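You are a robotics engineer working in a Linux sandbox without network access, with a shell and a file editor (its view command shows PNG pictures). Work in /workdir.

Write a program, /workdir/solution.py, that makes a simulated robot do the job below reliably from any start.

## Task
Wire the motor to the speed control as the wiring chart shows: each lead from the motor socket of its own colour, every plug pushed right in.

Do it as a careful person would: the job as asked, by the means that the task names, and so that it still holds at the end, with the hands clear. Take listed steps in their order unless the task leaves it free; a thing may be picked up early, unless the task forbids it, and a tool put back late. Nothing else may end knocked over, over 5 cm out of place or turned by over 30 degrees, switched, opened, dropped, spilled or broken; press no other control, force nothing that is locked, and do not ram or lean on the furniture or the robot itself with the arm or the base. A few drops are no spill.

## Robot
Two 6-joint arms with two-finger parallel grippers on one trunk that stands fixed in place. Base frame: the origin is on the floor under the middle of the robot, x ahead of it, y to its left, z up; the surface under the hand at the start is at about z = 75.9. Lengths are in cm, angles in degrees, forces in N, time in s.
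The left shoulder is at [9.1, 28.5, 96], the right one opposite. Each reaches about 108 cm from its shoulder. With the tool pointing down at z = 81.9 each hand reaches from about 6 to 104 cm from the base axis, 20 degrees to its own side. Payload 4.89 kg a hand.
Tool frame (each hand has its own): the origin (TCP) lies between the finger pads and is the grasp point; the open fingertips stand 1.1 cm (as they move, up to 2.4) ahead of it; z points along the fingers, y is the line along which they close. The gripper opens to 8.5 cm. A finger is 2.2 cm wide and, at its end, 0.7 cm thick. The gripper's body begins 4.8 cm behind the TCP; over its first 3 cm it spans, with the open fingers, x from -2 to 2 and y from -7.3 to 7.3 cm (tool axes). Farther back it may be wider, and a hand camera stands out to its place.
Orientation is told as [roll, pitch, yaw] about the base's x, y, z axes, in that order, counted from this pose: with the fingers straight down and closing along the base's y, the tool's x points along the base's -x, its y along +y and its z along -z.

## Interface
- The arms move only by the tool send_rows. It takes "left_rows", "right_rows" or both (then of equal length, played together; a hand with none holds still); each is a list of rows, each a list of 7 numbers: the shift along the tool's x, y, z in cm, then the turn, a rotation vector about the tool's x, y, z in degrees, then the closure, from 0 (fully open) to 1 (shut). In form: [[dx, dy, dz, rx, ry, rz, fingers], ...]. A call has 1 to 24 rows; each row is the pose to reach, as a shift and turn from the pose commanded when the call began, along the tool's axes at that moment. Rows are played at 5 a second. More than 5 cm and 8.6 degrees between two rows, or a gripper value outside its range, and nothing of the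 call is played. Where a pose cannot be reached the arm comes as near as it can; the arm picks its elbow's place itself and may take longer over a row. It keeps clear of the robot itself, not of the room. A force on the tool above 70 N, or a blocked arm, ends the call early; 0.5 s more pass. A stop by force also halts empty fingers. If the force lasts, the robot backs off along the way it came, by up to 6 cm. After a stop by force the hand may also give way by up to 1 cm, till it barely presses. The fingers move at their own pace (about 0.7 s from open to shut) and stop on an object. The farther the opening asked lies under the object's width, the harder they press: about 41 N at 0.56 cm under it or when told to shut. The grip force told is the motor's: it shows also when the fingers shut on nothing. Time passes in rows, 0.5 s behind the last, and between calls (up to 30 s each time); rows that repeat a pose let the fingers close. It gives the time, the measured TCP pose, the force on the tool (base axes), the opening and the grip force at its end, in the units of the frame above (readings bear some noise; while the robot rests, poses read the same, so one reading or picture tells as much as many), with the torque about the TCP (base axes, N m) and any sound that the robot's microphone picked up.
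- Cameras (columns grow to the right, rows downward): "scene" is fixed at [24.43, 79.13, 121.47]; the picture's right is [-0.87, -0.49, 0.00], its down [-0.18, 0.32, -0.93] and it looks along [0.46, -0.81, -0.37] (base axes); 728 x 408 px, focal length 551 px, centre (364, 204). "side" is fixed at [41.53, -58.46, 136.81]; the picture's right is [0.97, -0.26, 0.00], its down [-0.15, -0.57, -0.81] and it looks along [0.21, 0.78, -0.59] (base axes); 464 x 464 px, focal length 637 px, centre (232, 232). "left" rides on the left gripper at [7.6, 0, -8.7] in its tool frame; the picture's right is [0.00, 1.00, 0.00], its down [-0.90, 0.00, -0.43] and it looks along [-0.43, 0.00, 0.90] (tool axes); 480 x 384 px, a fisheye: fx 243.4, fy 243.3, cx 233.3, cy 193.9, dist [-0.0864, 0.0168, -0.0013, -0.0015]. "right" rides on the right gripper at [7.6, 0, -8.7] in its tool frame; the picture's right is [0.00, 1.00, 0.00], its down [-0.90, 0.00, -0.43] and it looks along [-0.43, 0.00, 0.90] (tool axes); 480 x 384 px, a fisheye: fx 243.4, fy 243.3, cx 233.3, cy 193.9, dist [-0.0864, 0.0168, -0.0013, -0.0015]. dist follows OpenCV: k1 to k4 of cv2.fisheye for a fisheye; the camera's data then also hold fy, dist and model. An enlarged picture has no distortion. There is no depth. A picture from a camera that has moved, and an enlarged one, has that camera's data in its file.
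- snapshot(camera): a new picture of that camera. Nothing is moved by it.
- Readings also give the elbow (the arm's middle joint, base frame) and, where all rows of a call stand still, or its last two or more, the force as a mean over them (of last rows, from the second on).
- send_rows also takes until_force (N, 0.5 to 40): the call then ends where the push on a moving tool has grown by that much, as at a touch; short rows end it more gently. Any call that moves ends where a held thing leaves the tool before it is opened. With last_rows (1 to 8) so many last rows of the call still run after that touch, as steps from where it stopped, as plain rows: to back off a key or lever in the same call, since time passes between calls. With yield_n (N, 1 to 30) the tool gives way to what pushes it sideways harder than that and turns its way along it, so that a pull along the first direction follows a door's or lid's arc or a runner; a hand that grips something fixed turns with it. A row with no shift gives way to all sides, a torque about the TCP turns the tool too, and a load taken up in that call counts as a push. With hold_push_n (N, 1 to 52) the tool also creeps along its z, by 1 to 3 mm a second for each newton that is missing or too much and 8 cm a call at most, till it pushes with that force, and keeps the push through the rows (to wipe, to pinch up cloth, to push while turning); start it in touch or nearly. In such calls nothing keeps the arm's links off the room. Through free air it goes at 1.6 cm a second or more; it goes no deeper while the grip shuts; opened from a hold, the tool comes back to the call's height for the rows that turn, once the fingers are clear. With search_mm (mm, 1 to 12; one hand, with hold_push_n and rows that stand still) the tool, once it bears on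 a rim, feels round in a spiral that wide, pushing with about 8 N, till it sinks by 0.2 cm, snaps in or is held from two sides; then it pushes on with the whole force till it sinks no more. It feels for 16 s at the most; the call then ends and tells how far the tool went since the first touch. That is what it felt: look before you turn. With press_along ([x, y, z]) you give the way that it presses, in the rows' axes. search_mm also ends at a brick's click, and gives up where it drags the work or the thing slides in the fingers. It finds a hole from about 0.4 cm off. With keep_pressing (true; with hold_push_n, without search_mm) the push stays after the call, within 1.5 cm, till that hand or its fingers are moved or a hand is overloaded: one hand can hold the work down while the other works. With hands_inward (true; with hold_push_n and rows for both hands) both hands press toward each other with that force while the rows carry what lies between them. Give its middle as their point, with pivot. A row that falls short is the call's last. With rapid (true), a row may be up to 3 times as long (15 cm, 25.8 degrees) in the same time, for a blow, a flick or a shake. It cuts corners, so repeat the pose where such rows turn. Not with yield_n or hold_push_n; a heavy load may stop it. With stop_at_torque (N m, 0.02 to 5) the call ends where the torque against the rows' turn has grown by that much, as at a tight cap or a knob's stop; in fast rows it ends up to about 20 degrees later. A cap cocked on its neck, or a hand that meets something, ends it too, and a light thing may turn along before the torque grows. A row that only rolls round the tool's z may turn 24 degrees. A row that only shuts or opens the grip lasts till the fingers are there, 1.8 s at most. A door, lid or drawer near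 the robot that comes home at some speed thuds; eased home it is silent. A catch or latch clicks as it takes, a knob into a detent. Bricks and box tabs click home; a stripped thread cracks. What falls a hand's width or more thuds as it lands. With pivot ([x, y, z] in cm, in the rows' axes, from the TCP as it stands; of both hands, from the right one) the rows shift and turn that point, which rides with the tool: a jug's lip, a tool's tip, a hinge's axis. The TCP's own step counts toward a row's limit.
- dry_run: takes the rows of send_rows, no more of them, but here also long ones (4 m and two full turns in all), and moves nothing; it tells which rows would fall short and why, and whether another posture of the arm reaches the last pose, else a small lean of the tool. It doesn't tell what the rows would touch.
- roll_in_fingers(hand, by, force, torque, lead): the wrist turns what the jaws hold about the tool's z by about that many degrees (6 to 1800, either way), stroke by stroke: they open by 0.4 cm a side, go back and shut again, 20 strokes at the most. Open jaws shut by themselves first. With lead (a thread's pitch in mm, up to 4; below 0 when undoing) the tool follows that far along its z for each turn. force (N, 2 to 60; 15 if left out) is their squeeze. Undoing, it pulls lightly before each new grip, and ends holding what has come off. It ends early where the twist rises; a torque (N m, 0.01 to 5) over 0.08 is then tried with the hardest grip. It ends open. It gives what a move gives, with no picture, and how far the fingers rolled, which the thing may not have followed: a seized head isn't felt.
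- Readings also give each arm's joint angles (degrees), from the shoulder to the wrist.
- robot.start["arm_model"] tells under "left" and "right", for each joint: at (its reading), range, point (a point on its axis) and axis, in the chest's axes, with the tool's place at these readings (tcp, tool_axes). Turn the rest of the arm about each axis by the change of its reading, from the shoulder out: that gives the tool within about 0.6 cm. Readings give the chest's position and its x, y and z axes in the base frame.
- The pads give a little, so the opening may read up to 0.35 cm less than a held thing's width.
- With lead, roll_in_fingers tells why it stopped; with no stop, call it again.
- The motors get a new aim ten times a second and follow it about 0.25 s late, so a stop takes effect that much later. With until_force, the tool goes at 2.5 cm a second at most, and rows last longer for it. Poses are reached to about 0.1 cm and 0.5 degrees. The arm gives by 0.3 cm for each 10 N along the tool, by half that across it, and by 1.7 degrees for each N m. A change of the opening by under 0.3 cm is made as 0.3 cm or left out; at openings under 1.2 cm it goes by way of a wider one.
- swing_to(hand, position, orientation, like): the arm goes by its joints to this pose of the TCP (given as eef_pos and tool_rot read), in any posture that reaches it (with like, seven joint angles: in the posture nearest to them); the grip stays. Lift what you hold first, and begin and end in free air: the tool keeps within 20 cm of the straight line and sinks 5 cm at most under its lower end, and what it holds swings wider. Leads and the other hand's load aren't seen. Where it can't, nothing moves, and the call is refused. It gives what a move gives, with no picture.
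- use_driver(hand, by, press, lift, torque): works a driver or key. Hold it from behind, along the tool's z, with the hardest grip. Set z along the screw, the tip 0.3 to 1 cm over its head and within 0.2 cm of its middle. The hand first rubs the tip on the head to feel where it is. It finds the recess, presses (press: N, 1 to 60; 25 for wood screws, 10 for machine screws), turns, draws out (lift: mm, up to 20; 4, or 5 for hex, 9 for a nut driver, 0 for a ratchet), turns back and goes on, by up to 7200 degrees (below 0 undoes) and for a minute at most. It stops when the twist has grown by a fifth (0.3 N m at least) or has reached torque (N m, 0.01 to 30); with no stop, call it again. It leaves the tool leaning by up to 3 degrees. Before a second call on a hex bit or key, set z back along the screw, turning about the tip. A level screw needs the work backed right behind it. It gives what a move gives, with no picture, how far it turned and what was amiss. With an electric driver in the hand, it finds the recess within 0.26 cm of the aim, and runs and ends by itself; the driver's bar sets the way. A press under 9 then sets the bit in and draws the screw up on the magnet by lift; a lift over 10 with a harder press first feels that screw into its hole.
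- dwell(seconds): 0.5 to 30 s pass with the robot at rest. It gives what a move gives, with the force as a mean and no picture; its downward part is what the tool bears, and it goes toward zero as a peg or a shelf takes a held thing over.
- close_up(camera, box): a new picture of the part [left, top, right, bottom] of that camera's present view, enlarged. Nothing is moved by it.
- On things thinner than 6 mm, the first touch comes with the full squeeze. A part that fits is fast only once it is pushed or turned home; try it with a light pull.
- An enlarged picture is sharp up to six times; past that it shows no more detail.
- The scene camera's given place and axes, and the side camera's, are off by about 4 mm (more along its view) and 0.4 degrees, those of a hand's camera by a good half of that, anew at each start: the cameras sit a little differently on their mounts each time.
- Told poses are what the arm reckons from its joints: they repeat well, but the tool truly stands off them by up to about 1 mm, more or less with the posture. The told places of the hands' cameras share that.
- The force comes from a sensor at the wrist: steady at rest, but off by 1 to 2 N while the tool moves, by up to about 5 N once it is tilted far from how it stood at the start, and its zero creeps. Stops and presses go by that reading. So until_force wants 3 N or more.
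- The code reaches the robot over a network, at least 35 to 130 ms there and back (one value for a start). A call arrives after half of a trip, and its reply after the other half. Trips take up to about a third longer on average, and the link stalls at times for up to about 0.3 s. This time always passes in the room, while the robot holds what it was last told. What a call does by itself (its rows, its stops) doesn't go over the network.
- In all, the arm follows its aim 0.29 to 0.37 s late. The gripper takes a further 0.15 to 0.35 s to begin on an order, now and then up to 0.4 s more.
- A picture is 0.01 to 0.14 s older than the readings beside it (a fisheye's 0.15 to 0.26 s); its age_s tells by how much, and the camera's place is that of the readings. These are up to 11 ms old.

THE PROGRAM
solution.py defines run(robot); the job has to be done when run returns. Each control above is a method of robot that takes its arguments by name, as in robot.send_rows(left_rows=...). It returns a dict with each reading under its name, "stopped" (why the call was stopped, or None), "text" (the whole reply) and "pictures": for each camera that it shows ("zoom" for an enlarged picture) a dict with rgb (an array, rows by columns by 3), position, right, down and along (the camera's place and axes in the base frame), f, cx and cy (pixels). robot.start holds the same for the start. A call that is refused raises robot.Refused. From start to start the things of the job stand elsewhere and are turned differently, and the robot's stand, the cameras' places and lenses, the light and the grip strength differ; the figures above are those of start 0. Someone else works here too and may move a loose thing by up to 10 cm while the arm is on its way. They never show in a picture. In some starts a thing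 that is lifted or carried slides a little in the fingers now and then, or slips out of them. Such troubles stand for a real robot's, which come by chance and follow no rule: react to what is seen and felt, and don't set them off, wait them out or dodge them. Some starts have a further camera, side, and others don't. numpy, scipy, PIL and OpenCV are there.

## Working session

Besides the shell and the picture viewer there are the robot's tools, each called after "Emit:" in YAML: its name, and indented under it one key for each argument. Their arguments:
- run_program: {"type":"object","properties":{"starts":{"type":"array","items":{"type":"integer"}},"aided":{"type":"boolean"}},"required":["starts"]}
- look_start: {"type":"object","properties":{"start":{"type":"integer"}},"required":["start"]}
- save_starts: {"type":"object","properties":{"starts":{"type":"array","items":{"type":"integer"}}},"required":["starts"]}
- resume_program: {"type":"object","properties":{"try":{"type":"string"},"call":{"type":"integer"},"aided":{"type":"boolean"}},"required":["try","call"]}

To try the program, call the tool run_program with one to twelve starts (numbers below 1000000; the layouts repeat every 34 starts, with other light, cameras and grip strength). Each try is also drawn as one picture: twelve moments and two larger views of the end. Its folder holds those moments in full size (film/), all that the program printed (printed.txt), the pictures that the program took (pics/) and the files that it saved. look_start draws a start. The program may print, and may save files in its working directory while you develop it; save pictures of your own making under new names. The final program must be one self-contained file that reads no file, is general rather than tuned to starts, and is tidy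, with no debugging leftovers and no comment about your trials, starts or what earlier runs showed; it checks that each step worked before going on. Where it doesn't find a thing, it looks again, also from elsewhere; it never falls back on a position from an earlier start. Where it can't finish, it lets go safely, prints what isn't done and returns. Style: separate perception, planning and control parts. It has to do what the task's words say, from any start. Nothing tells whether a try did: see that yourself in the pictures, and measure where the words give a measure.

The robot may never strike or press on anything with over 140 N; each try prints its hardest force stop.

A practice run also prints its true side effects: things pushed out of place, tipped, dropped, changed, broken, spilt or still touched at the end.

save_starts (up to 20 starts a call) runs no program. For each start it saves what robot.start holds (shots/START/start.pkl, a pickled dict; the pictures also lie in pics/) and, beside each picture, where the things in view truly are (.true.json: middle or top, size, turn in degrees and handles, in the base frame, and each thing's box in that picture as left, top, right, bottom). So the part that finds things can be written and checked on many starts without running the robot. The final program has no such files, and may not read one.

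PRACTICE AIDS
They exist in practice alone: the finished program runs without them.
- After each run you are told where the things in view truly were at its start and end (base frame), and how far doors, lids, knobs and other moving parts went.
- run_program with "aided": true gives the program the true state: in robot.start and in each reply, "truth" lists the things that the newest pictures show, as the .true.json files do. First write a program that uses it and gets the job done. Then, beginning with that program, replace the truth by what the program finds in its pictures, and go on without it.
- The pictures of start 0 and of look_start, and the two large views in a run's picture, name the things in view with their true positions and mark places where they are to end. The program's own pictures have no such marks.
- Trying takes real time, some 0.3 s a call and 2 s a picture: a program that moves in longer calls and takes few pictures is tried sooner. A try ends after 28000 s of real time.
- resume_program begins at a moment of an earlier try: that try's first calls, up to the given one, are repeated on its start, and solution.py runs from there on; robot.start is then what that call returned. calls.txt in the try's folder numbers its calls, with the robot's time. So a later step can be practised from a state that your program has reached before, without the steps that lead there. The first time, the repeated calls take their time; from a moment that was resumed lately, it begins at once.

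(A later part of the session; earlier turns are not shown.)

Emit:
run_program:
  starts: [24,25,26,27,28,29,30,31,32,33]

```text
start 24: the program ran to its end; ended at 618 s after 306 calls; force stops 0; side effects: none; picture: runs/038_start24/film.png
truly, at the start (base frame, cm): yellow patch lead middle [71.4, -13.0, 76.2]; yellow plug middle [70.6, 7.5, 76.5], turned 70.0 degrees; yellow plug middle [72.1, -33.5, 76.5], turned -84.0 degrees; white patch lead middle [80.1, -1.4, 76.3]; white plug middle [84.4, 18.6, 76.5], turned 104.0 degrees; white plug middle [73.9, -20.9, 76.6], turned -110.0 degrees; black patch lead middle [76.8, -17.4, 76.2]; black plug middle [77.1, 3.0, 76.5], turned 100.0 degrees; black plug middle [78.2, -37.8, 76.5], turned -86.0 degrees; blue patch lead middle [80.9, -10.4, 76.3]; blue plug middle [79.8, 10.0, 76.6], turned 96.0 degrees; blue plug middle [81.7, -30.9, 76.5], turned -67.0 degrees; red patch lead middle [83.7, -17.9, 76.2]; red plug middle [84.8, 2.5, 76.5], turned 93.0 degrees; red plug middle [82.6, -38.4, 76.5], turned -98.0 degrees
truly, at the end (base frame, cm): yellow patch lead middle [77.7, -17.1, 78.7]; yellow plug middle [86.2, -4.1, 79.9], turned -106.0 degrees; yellow plug middle [86.2, -30.7, 79.9], turned 40.0 degrees; white patch lead middle [77.8, -6.7, 78.0]; white plug middle [86.2, 6.7, 79.9], turned 36.0 degrees; white plug middle [86.2, -19.9, 79.9], turned 153.0 degrees; black patch lead middle [76.8, -17.2, 77.9]; black plug middle [86.2, -7.7, 79.9], turned -79.0 degrees; black plug middle [86.2, -27.1, 79.9], turned 115.0 degrees; blue patch lead middle [77.1, -7.8, 78.2]; blue plug middle [86.2, 3.1, 79.9], turned 90.0 degrees; blue plug middle [86.2, -16.3, 79.9], turned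 -36.0 degrees; red patch lead middle [77.3, -13.1, 77.7]; red plug middle [86.2, -0.5, 79.9], turned -93.0 degrees; red plug middle [86.2, -23.5, 79.9], turned 72.0 degrees
truly, parts that move: meter switch turns from 0 (shut) to 90 (open) degrees: 0 at the start, 0 to 0 on the way, 0 at the end; red mains switch turns from 0 (shut) to 90 (open) degrees: 0 at the start, 0 to 0 on the way, 0 at the end

start 25: the program ran to its end; ended at 533 s after 249 calls; force stops 0; side effects: none; picture: runs/038_start25/film.png
truly, at the start (base frame, cm): yellow patch lead middle [55.9, -7.3, 76.2]; yellow plug middle [56.6, 13.2, 76.5], turned 67.0 degrees; yellow plug middle [55.3, -27.8, 76.5], turned -87.0 degrees; white patch lead middle [59.2, 3.3, 76.2]; white plug middle [56.9, 23.6, 76.5], turned 81.0 degrees; white plug middle [61.3, -17.1, 76.5], turned -88.0 degrees; black patch lead middle [62.7, -5.2, 76.2]; black plug middle [62.0, 15.2, 76.5], turned 81.0 degrees; black plug middle [63.2, -25.7, 76.5], turned -86.0 degrees; blue patch lead middle [65.2, 1.8, 76.2]; blue plug middle [64.1, 22.2, 76.5], turned 120.0 degrees; blue plug middle [66.3, -18.7, 76.5], turned -102.0 degrees; red patch lead middle [70.6, -7.0, 76.2]; red plug middle [69.3, 13.4, 76.5], turned 94.0 degrees; red plug middle [70.9, -27.5, 76.5], turned -98.0 degrees; meter switch middle [91.6, 9.0, 78.2], turned to 0.0 degrees (shut 0.0, open 90.0)
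truly, at the end (base frame, cm): yellow patch lead middle [62.6, -7.1, 78.7]; yellow plug middle [71.2, 5.9, 79.9], turned -15.0 degrees; yellow plug middle [71.2, -20.7, 79.9], turned -147.0 degrees; white patch lead middle [62.7, 3.4, 78.7]; white plug middle [71.2, 16.7, 79.9], turned -125.0 degrees; white plug middle [71.2, -9.9, 79.9], turned -109.0 degrees; black patch lead middle [61.3, -7.3, 77.8]; black plug middle [71.2, 2.3, 79.9], turned -154.0 degrees; black plug middle [71.2, -17.1, 79.9], turned 180.0 degrees; blue patch lead middle [61.3, 3.1, 77.7]; blue plug middle [71.2, 13.1, 79.9], turned -90.0 degrees; blue plug middle [71.2, -6.3, 79.9], turned -171.0 degrees; red patch lead middle [61.9, -2.2, 77.8]; red plug middle [71.2, 9.5, 79.9], turned -91.0 degrees; red plug middle [71.2, -13.5, 79.9], turned 104.0 degrees
truly, parts that move: meter switch turns from 0 (shut) to 90 (open) degrees: 0 at the start, 0 to 0 on the way, 0 at the end; red mains switch turns from 0 (shut) to 90 (open) degrees: 0 at the start, 0 to 0 on the way, 0 at the end

start 26: the program ran to its end; ended at 498 s after 230 calls; force stops 0; side effects: none; picture: runs/038_start26/film.png
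truly, at the start (base frame, cm): yellow patch lead middle [63.1, -4.3, 76.2]; yellow plug middle [62.2, 16.2, 76.5], turned 71.0 degrees; yellow plug middle [64.0, -24.7, 76.5], turned -83.0 degrees; white patch lead middle [60.6, 11.0, 76.2]; white plug middle [60.4, 31.5, 76.5], turned 75.0 degrees; white plug middle [60.7, -9.5, 76.5], turned -94.0 degrees; black patch lead middle [68.1, -0.6, 76.2]; black plug middle [67.8, 19.9, 76.5], turned 80.0 degrees; black plug middle [68.2, -21.1, 76.5], turned -87.0 degrees; blue patch lead middle [73.4, 13.5, 76.2]; blue plug middle [74.4, 34.0, 76.5], turned 154.0 degrees; blue plug middle [72.5, -7.0, 76.5], turned -144.0 degrees; red patch lead middle [75.7, 4.6, 76.2]; red plug middle [76.3, 25.1, 76.5], turned 89.0 degrees; red plug middle [76.3, -15.9, 76.5], turned -101.0 degrees
truly, at the end (base frame, cm): yellow patch lead middle [67.7, -2.2, 78.6]; yellow plug middle [76.2, 10.9, 79.9], turned 137.0 degrees; yellow plug middle [76.2, -15.7, 79.9], turned -176.0 degrees; white patch lead middle [67.7, 8.6, 78.8]; white plug middle [76.2, 21.7, 79.9], turned 127.0 degrees; white plug middle [76.2, -4.9, 79.9], turned -65.0 degrees; black patch lead middle [66.3, -2.3, 77.8]; black plug middle [76.2, 7.3, 79.9], turned 12.0 degrees; black plug middle [76.2, -12.1, 79.9], turned -176.0 degrees; blue patch lead middle [66.2, 8.4, 77.8]; blue plug middle [76.2, 18.1, 79.9], turned 100.0 degrees; blue plug middle [76.2, -1.3, 79.9], turned 97.0 degrees; red patch lead middle [67.0, 2.4, 77.7]; red plug middle [76.2, 14.5, 79.9], turned -120.0 degrees; red plug middle [76.2, -8.5, 79.9], turned 91.0 degrees
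truly, parts that move: meter switch turns from 0 (shut) to 90 (open) degrees: 0 at the start, 0 to 0 on the way, 0 at the end; red mains switch turns from 0 (shut) to 90 (open) degrees: 0 at the start, 0 to 0 on the way, 0 at the end

start 27: the program ran to its end; ended at 688 s after 324 calls; force stops 0; side effects: none; picture: runs/038_start27/film.png
truly, at the start (base frame, cm): yellow patch lead middle [71.9, -5.4, 76.2]; yellow plug middle [71.6, 15.1, 76.5], turned 69.0 degrees; yellow plug middle [72.2, -25.9, 76.5], turned -84.0 degrees; white patch lead middle [74.7, 7.4, 76.2]; white plug middle [74.8, 27.9, 76.5], turned 74.0 degrees; white plug middle [74.4, -13.1, 76.5], turned -95.0 degrees; black patch lead middle [78.4, 6.2, 76.2]; black plug middle [78.1, 26.7, 76.5], turned 80.0 degrees; black plug middle [78.6, -14.3, 76.5], turned -87.0 degrees; blue patch lead middle [81.4, 4.6, 76.2]; blue plug middle [81.1, 25.1, 76.5], turned 118.0 degrees; blue plug middle [81.7, -15.9, 76.5], turned -104.0 degrees; red patch lead middle [86.0, 0.3, 76.2]; red plug middle [85.2, 20.8, 76.5], turned 98.0 degrees; red plug middle [86.9, -20.2, 76.5], turned -94.0 degrees
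truly, at the end (base frame, cm): yellow patch lead middle [77.8, -2.2, 78.8]; yellow plug middle [86.2, 10.9, 79.9], turned 37.0 degrees; yellow plug middle [86.2, -15.7, 79.9], turned -71.0 degrees; white patch lead middle [77.7, 8.2, 78.7]; white plug middle [86.2, 21.7, 79.9], turned 103.0 degrees; white plug middle [86.2, -4.9, 79.9], turned 148.0 degrees; black patch lead middle [77.1, -0.3, 78.0]; black plug middle [86.2, 7.3, 79.9], turned -115.0 degrees; black plug middle [86.2, -12.1, 79.9], turned -90.0 degrees; blue patch lead middle [77.0, 6.6, 77.9]; blue plug middle [86.2, 18.1, 79.9], turned 90.0 degrees; blue plug middle [86.1, -1.3, 79.9], turned 46.0 degrees; red patch lead middle [77.2, 2.4, 77.8]; red plug middle [86.2, 14.5, 79.9], turned -143.0 degrees; red plug middle [86.2, -8.5, 79.9], turned 77.0 degrees
truly, parts that move: meter switch turns from 0 (shut) to 90 (open) degrees: 0 at the start, 0 to 0 on the way, 0 at the end; red mains switch turns from 0 (shut) to 90 (open) degrees: 0 at the start, 0 to 0 on the way, 0 at the end

start 28: the program ran to its end; ended at 574 s after 272 calls; force stops 0; side effects: none; picture: runs/038_start28/film.png
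truly, at the start (base frame, cm): yellow patch lead middle [76.1, -6.9, 76.3]; yellow plug middle [71.3, 12.8, 76.5], turned 117.0 degrees; yellow plug middle [80.9, -26.7, 76.5], turned -111.0 degrees; white patch lead middle [73.7, 5.8, 76.2]; white plug middle [73.4, 26.3, 76.5], turned 56.0 degrees; white plug middle [74.3, -14.6, 76.5], turned -119.0 degrees; black patch lead middle [78.5, 2.9, 76.3]; black plug middle [78.9, 23.4, 76.5], turned -144.0 degrees; black plug middle [77.4, -17.5, 76.6], turned -97.0 degrees; blue patch lead middle [86.1, 9.6, 76.2]; blue plug middle [85.1, 30.1, 76.5], turned 117.0 degrees; blue plug middle [86.7, -10.8, 76.5], turned -102.0 degrees; red patch lead middle [84.9, 0.1, 76.2]; red plug middle [84.4, 20.6, 76.5], turned 107.0 degrees; red plug middle [86.0, -20.4, 76.5], turned -97.0 degrees
truly, at the end (base frame, cm): yellow patch lead middle [77.8, -2.1, 78.2]; yellow plug middle [86.2, 10.9, 79.9], turned 143.0 degrees; yellow plug middle [86.2, -15.7, 79.9], turned -143.0 degrees; white patch lead middle [77.6, 8.4, 78.7]; white plug middle [86.2, 21.7, 79.9], turned -156.0 degrees; white plug middle [86.2, -4.9, 79.9], turned -123.0 degrees; black patch lead middle [77.2, -0.7, 77.7]; black plug middle [86.2, 7.3, 79.9], turned -104.0 degrees; black plug middle [86.2, -12.1, 79.9], turned -92.0 degrees; blue patch lead middle [76.9, 7.5, 78.0]; blue plug middle [86.2, 18.1, 79.9], turned -134.0 degrees; blue plug middle [86.2, -1.3, 79.9], turned 115.0 degrees; red patch lead middle [77.0, 2.4, 77.9]; red plug middle [86.2, 14.5, 79.9], turned -170.0 degrees; red plug middle [86.2, -8.5, 79.9], turned 124.0 degrees
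truly, parts that move: meter switch turns from 0 (shut) to 90 (open) degrees: 0 at the start, 0 to 0 on the way, 0 at the end; red mains switch turns from 0 (shut) to 90 (open) degrees: 0 at the start, 0 to 0 on the way, 0 at the end

start 29: the program ran to its end; ended at 481 s after 228 calls; force stops 0; side effects: none; picture: runs/038_start29/film.png
truly, at the start (base frame, cm): yellow patch lead middle [49.0, 32.5, 76.2]; yellow plug middle [34.9, 47.3, 76.5], turned 112.0 degrees; yellow plug middle [63.2, 17.7, 76.5], turned -41.0 degrees; white patch lead middle [43.9, 41.9, 76.2]; white plug middle [29.1, 56.0, 76.5], turned 108.0 degrees; white plug middle [58.3, 27.3, 76.5], turned -27.0 degrees; black patch lead middle [51.1, 37.5, 76.2]; black plug middle [36.9, 52.2, 76.5], turned 131.0 degrees; black plug middle [64.5, 22.1, 76.5], turned -36.0 degrees; blue patch lead middle [42.6, 51.2, 76.2]; blue plug middle [27.9, 65.5, 76.5], turned 163.0 degrees; blue plug middle [57.4, 37.0, 76.5], turned -59.0 degrees; red patch lead middle [59.8, 41.1, 76.2]; red plug middle [45.5, 55.7, 76.5], turned 140.0 degrees; red plug middle [74.2, 26.5, 76.5], turned -51.0 degrees; meter switch middle [61.9, 67.6, 78.2], turned to 0.0 degrees (shut 0.0, open 90.0)
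truly, at the end (base frame, cm): yellow patch lead middle [52.9, 35.7, 78.8]; yellow plug middle [49.7, 51.0, 79.9], turned 141.0 degrees; yellow plug middle [68.5, 32.2, 79.9], turned -8.0 degrees; white patch lead middle [45.4, 43.2, 78.7]; white plug middle [42.1, 58.6, 79.9], turned 131.0 degrees; white plug middle [60.9, 39.8, 79.9], turned 151.0 degrees; black patch lead middle [52.1, 34.5, 77.9]; black plug middle [52.2, 48.5, 79.9], turned -141.0 degrees; black plug middle [66.0, 34.7, 79.9], turned 101.0 degrees; blue patch lead middle [44.2, 42.5, 77.7]; blue plug middle [44.6, 56.1, 79.9], turned -144.0 degrees; blue plug middle [58.3, 42.4, 79.9], turned 144.0 degrees; red patch lead middle [48.8, 38.6, 78.0]; red plug middle [47.1, 53.5, 79.9], turned -109.0 degrees; red plug middle [63.4, 37.3, 79.9], turned 150.0 degrees
truly, parts that move: meter switch turns from 0 (shut) to 90 (open) degrees: 0 at the start, 0 to 0 on the way, 0 at the end; red mains switch turns from 0 (shut) to 90 (open) degrees: 0 at the start, 0 to 0 on the way, 0 at the end

start 30: the program ran to its end; ended at 548 s after 255 calls; force stops 0; side effects: none; picture: runs/038_start30/film.png
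truly, at the start (base frame, cm): yellow patch lead middle [72.4, 0.2, 76.2]; yellow plug middle [72.1, 20.8, 76.5], turned 18.0 degrees; yellow plug middle [72.1, -20.3, 76.5], turned -61.0 degrees; white patch lead middle [74.9, 13.1, 76.2]; white plug middle [72.0, 33.3, 76.5], turned 75.0 degrees; white plug middle [76.3, -7.4, 76.5], turned -97.0 degrees; black patch lead middle [79.0, -3.4, 76.3]; black plug middle [74.7, 16.3, 76.9], turned -178.0 degrees; black plug middle [79.0, -23.8, 76.5], turned -81.0 degrees; blue patch lead middle [79.0, 5.5, 76.3]; blue plug middle [77.4, 25.9, 76.5], turned 112.0 degrees; blue plug middle [83.0, -14.4, 76.6], turned -72.0 degrees; red patch lead middle [85.5, -4.3, 76.2]; red plug middle [86.0, 16.2, 76.5], turned 94.0 degrees; red plug middle [85.1, -24.7, 76.5], turned -97.0 degrees
truly, at the end (base frame, cm): yellow patch lead middle [77.6, -2.2, 78.7]; yellow plug middle [86.2, 10.9, 79.9], turned -169.0 degrees; yellow plug middle [86.2, -15.7, 79.9], turned 166.0 degrees; white patch lead middle [77.8, 8.7, 78.6]; white plug middle [86.2, 21.7, 79.9], turned 92.0 degrees; white plug middle [86.2, -4.9, 79.9], turned -63.0 degrees; black patch lead middle [76.3, -2.9, 77.7]; black plug middle [86.2, 7.3, 79.9], turned -91.0 degrees; black plug middle [86.2, -12.1, 79.9], turned 17.0 degrees; blue patch lead middle [76.3, 8.1, 77.8]; blue plug middle [86.2, 18.1, 79.9], turned -81.0 degrees; blue plug middle [86.2, -1.3, 79.9], turned 135.0 degrees; red patch lead middle [77.0, 2.7, 77.8]; red plug middle [86.2, 14.5, 79.9], turned -130.0 degrees; red plug middle [86.2, -8.5, 79.9], turned 86.0 degrees
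truly, parts that move: meter switch turns from 0 (shut) to 90 (open) degrees: 0 at the start, 0 to 0 on the way, 0 at the end; red mains switch turns from 0 (shut) to 90 (open) degrees: 0 at the start, 0 to 0 on the way, 0 at the end

start 31: the program ran to its end; ended at 631 s after 306 calls; force stops 0; side effects: none; picture: runs/038_start31/film.png
truly, at the start (base frame, cm): yellow patch lead middle [66.5, 6.1, 76.2]; yellow plug middle [66.7, 26.6, 76.5], turned 68.0 degrees; yellow plug middle [66.2, -14.4, 76.5], turned -86.0 degrees; white patch lead middle [69.7, 1.4, 76.2]; white plug middle [70.0, 21.9, 76.5], turned 73.0 degrees; white plug middle [69.2, -19.1, 76.5], turned -95.0 degrees; black patch lead middle [73.0, -7.3, 76.2]; black plug middle [74.9, 13.1, 76.5], turned 74.0 degrees; black plug middle [70.9, -27.7, 76.5], turned -93.0 degrees; blue patch lead middle [75.8, 1.1, 76.2]; blue plug middle [75.8, 21.6, 76.5], turned 117.0 degrees; blue plug middle [75.9, -19.4, 76.5], turned -104.0 degrees; red patch lead middle [81.0, -6.5, 76.2]; red plug middle [79.6, 13.9, 76.5], turned 99.0 degrees; red plug middle [82.5, -27.0, 76.5], turned -77.0 degrees
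truly, at the end (base frame, cm): yellow patch lead middle [72.7, -6.8, 78.9]; yellow plug middle [81.2, 5.9, 79.9], turned 47.0 degrees; yellow plug middle [81.2, -20.7, 79.9], turned 8.0 degrees; white patch lead middle [72.7, 3.3, 78.7]; white plug middle [81.2, 16.7, 79.9], turned -121.0 degrees; white plug middle [81.2, -9.9, 79.9], turned -98.0 degrees; black patch lead middle [71.4, -7.4, 77.9]; black plug middle [81.2, 2.3, 79.9], turned -125.0 degrees; black plug middle [81.2, -17.1, 79.9], turned -111.0 degrees; blue patch lead middle [71.3, 3.3, 77.8]; blue plug middle [81.2, 13.1, 79.9], turned -103.0 degrees; blue plug middle [81.2, -6.3, 79.9], turned 134.0 degrees; red patch lead middle [71.8, -2.3, 77.8]; red plug middle [81.2, 9.5, 79.9], turned -91.0 degrees; red plug middle [81.2, -13.5, 79.9], turned 94.0 degrees
truly, parts that move: meter switch turns from 0 (shut) to 90 (open) degrees: 0 at the start, 0 to 0 on the way, 0 at the end; red mains switch turns from 0 (shut) to 90 (open) degrees: 0 at the start, 0 to 0 on the way, 0 at the end

start 32: the program ran to its end; ended at 479 s after 220 calls; force stops 0; side effects: none; picture: runs/038_start32/film.png
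truly, at the start (base frame, cm): yellow patch lead middle [66.7, 3.7, 76.2]; yellow plug middle [66.7, 24.2, 76.5], turned 68.0 degrees; yellow plug middle [66.7, -16.8, 76.5], turned -85.0 degrees; white patch lead middle [71.1, 7.2, 76.3]; white plug middle [74.0, 27.5, 76.6], turned 78.0 degrees; white plug middle [70.2, -13.2, 76.5], turned 176.0 degrees; black patch lead middle [74.4, 0.5, 76.2]; black plug middle [74.6, 20.9, 76.5], turned 61.0 degrees; black plug middle [73.6, -19.8, 76.5], turned -101.0 degrees; blue patch lead middle [73.1, 17.0, 76.3]; blue plug middle [67.7, 36.8, 76.5], turned 134.0 degrees; blue plug middle [77.2, -3.0, 76.5], turned -83.0 degrees; red patch lead middle [78.8, 4.1, 76.2]; red plug middle [80.3, 24.6, 76.5], turned 91.0 degrees; red plug middle [77.2, -16.3, 76.5], turned -90.0 degrees
truly, at the end (base frame, cm): yellow patch lead middle [72.6, 2.9, 78.8]; yellow plug middle [81.2, 15.9, 79.9], turned 52.0 degrees; yellow plug middle [81.2, -10.7, 79.9], turned -14.0 degrees; white patch lead middle [72.6, 13.4, 78.5]; white plug middle [81.2, 26.7, 79.9], turned -18.0 degrees; white plug middle [81.2, 0.1, 79.9], turned 137.0 degrees; black patch lead middle [71.3, 2.2, 77.7]; black plug middle [81.2, 12.3, 79.9], turned -100.0 degrees; black plug middle [81.2, -7.1, 79.9], turned 37.0 degrees; blue patch lead middle [72.3, 14.9, 78.1]; blue plug middle [81.2, 23.1, 79.9], turned -76.0 degrees; blue plug middle [81.1, 3.7, 79.9], turned -90.0 degrees; red patch lead middle [72.1, 7.2, 77.7]; red plug middle [81.2, 19.5, 79.9], turned -91.0 degrees; red plug middle [81.2, -3.5, 79.9], turned 58.0 degrees
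truly, parts that move: meter switch turns from 0 (shut) to 90 (open) degrees: 0 at the start, 0 to 0 on the way, 0 at the end; red mains switch turns from 0 (shut) to 90 (open) degrees: 0 at the start, 0 to 0 on the way, 0 at the end

start 33: the program ran to its end; ended at 553 s after 257 calls; force stops 0; side effects: none; picture: runs/038_start33/film.png
truly, at the start (base frame, cm): yellow patch lead middle [62.3, 7.0, 76.2]; yellow plug middle [62.9, 27.5, 76.5], turned 67.0 degrees; yellow plug middle [61.8, -13.5, 76.5], turned -87.0 degrees; white patch lead middle [64.5, -2.3, 76.2]; white plug middle [64.2, 18.2, 76.5], turned 75.0 degrees; white plug middle [64.7, -22.8, 76.5], turned -93.0 degrees; black patch lead middle [68.9, -4.2, 76.2]; black plug middle [68.8, 16.3, 76.5], turned 80.0 degrees; black plug middle [68.8, -24.7, 76.5], turned -88.0 degrees; blue patch lead middle [72.8, 6.4, 76.2]; blue plug middle [72.7, 26.9, 76.5], turned 117.0 degrees; blue plug middle [72.9, -14.1, 76.5], turned -104.0 degrees; red patch lead middle [75.6, -1.5, 76.2]; red plug middle [76.2, 19.0, 76.5], turned 94.0 degrees; red plug middle [75.1, -22.0, 76.5], turned -97.0 degrees
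truly, at the end (base frame, cm): yellow patch lead middle [67.8, -6.6, 78.8]; yellow plug middle [76.2, 5.9, 79.9], turned 103.0 degrees; yellow plug middle [76.2, -20.7, 79.9], turned -41.0 degrees; white patch lead middle [67.8, 3.0, 78.8]; white plug middle [76.2, 16.7, 79.9], turned 168.0 degrees; white plug middle [76.2, -9.9, 79.9], turned -53.0 degrees; black patch lead middle [66.3, -7.2, 77.8]; black plug middle [76.2, 2.3, 79.9], turned -77.0 degrees; black plug middle [76.2, -17.1, 79.9], turned 178.0 degrees; blue patch lead middle [66.2, 3.3, 77.7]; blue plug middle [76.2, 13.1, 79.9], turned 57.0 degrees; blue plug middle [76.2, -6.3, 79.9], turned 122.0 degrees; red patch lead middle [66.8, -2.4, 77.7]; red plug middle [76.2, 9.5, 79.9], turned 95.0 degrees; red plug middle [76.1, -13.5, 79.9], turned 90.0 degrees
truly, parts that move: meter switch turns from 0 (shut) to 90 (open) degrees: 0 at the start, 0 to 0 on the way, 0 at the end; red mains switch turns from 0 (shut) to 90 (open) degrees: 0 at the start, 0 to 0 on the way, 0 at the end
```

```bash
cd /workdir; for d in runs/038*; do echo "$d: [$(cat $d/printed.txt 2>/dev/null)] $(ls $d/pics | wc -l)"; done; ls runs/038_start24 runs/038_start24/film; ls runs/038_start24/pics | tail -6; tail -12 runs/038_start24/calls.txt | cut -c1-160
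```

```text
runs/038_start24: [] 226
runs/038_start25: [] 170
runs/038_start26: [] 156
runs/038_start27: [] 230
runs/038_start28: [] 182
runs/038_start29: [] 156
runs/038_start30: [] 172
runs/038_start31: [] 234
runs/038_start32: [] 148
runs/038_start33: [] 174
runs/038_start24:
calls.txt
film
film.png
pics
printed.txt
solution.py

runs/038_start24/film:
00_0s.png
01_24s.png
02_59s.png
03_85s.png
04_115s.png
05_150s.png
06_202s.png
07_255s.png
08_324s.png
09_401s.png
10_523s.png
11_618s.png
342_zoom.json
342_zoom.png
348_zoom.json
348_zoom.png
351_zoom.json
351_zoom.png
295 596.1 s send_rows
296 597.8 s send_rows
297 597.9 s close_up
298 601.4 s send_rows
299 604.0 s send_rows
300 605.7 s send_rows
301 606.8 s send_rows
302 610.2 s send_rows
303 610.4 s close_up
304 613.8 s send_rows
305 613.9 s close_up
306 618.2 s send_rows
```

View /workdir/runs/038_start27/film.png

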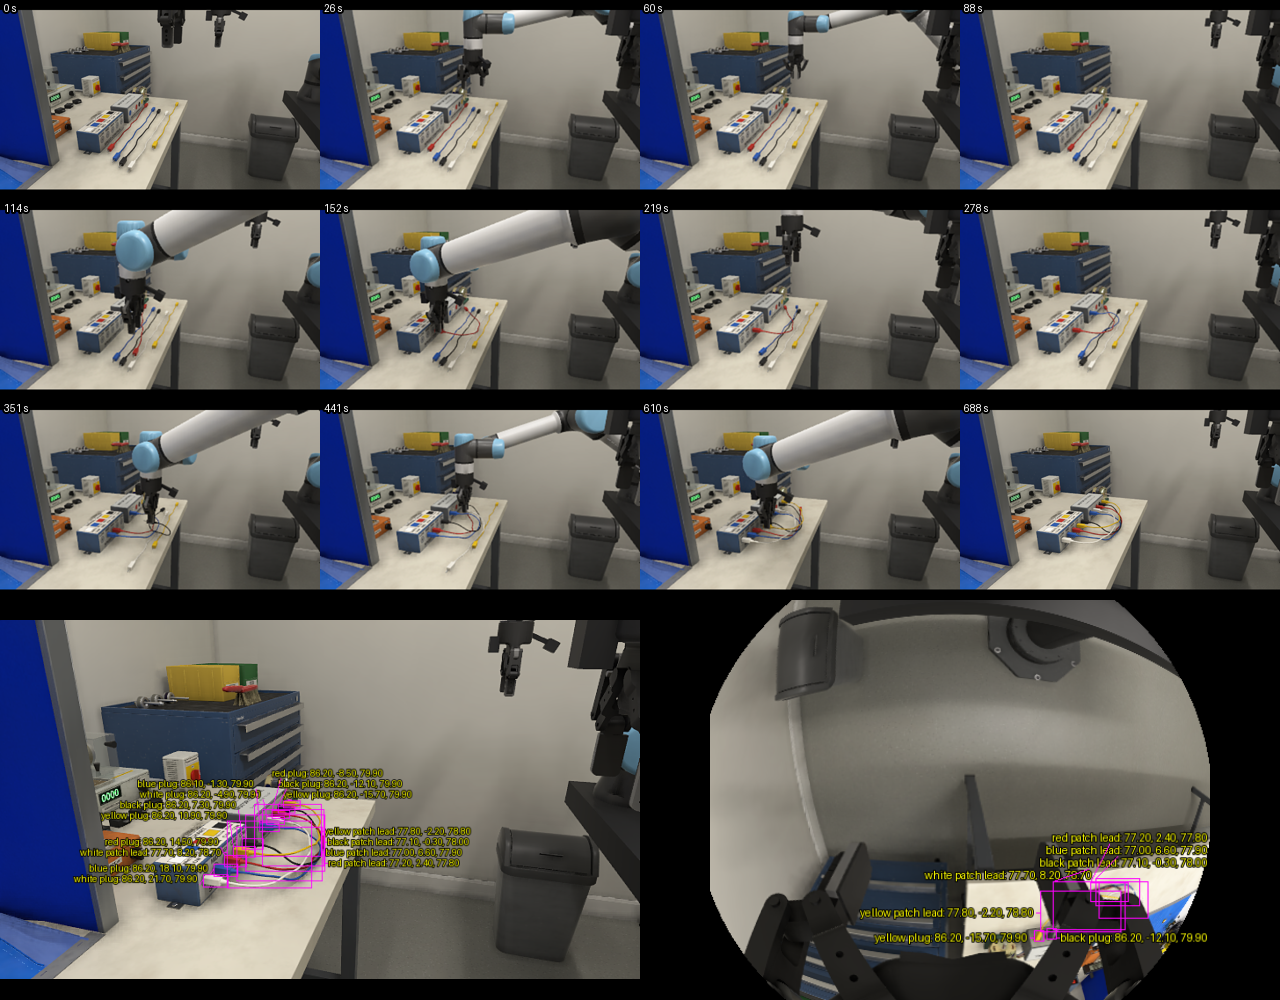

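```bash
cd /workdir && rm -f v/a.png && python3 - <<'EOF'
import glob,cv2,numpy as np
ims=[]
for s in range(24,34):
    F=sorted(glob.glob(f'runs/038_start{s}/pics/*_zoom.png'))[-2:]
    for f in F:
        im=cv2.imread(f); im=cv2.resize(im,(320,320),interpolation=cv2.INTER_AREA)[::-1,::-1][:256].copy()
        cv2.putText(im,str(s),(4,250),0,0.6,(255,0,255),2); ims.append(im)
cv2.imwrite('v/a.png',np.vstack([np.hstack(ims[i:i+4]) for i in range(0,20,4)]))
EOF
```

```text
(no output)
```

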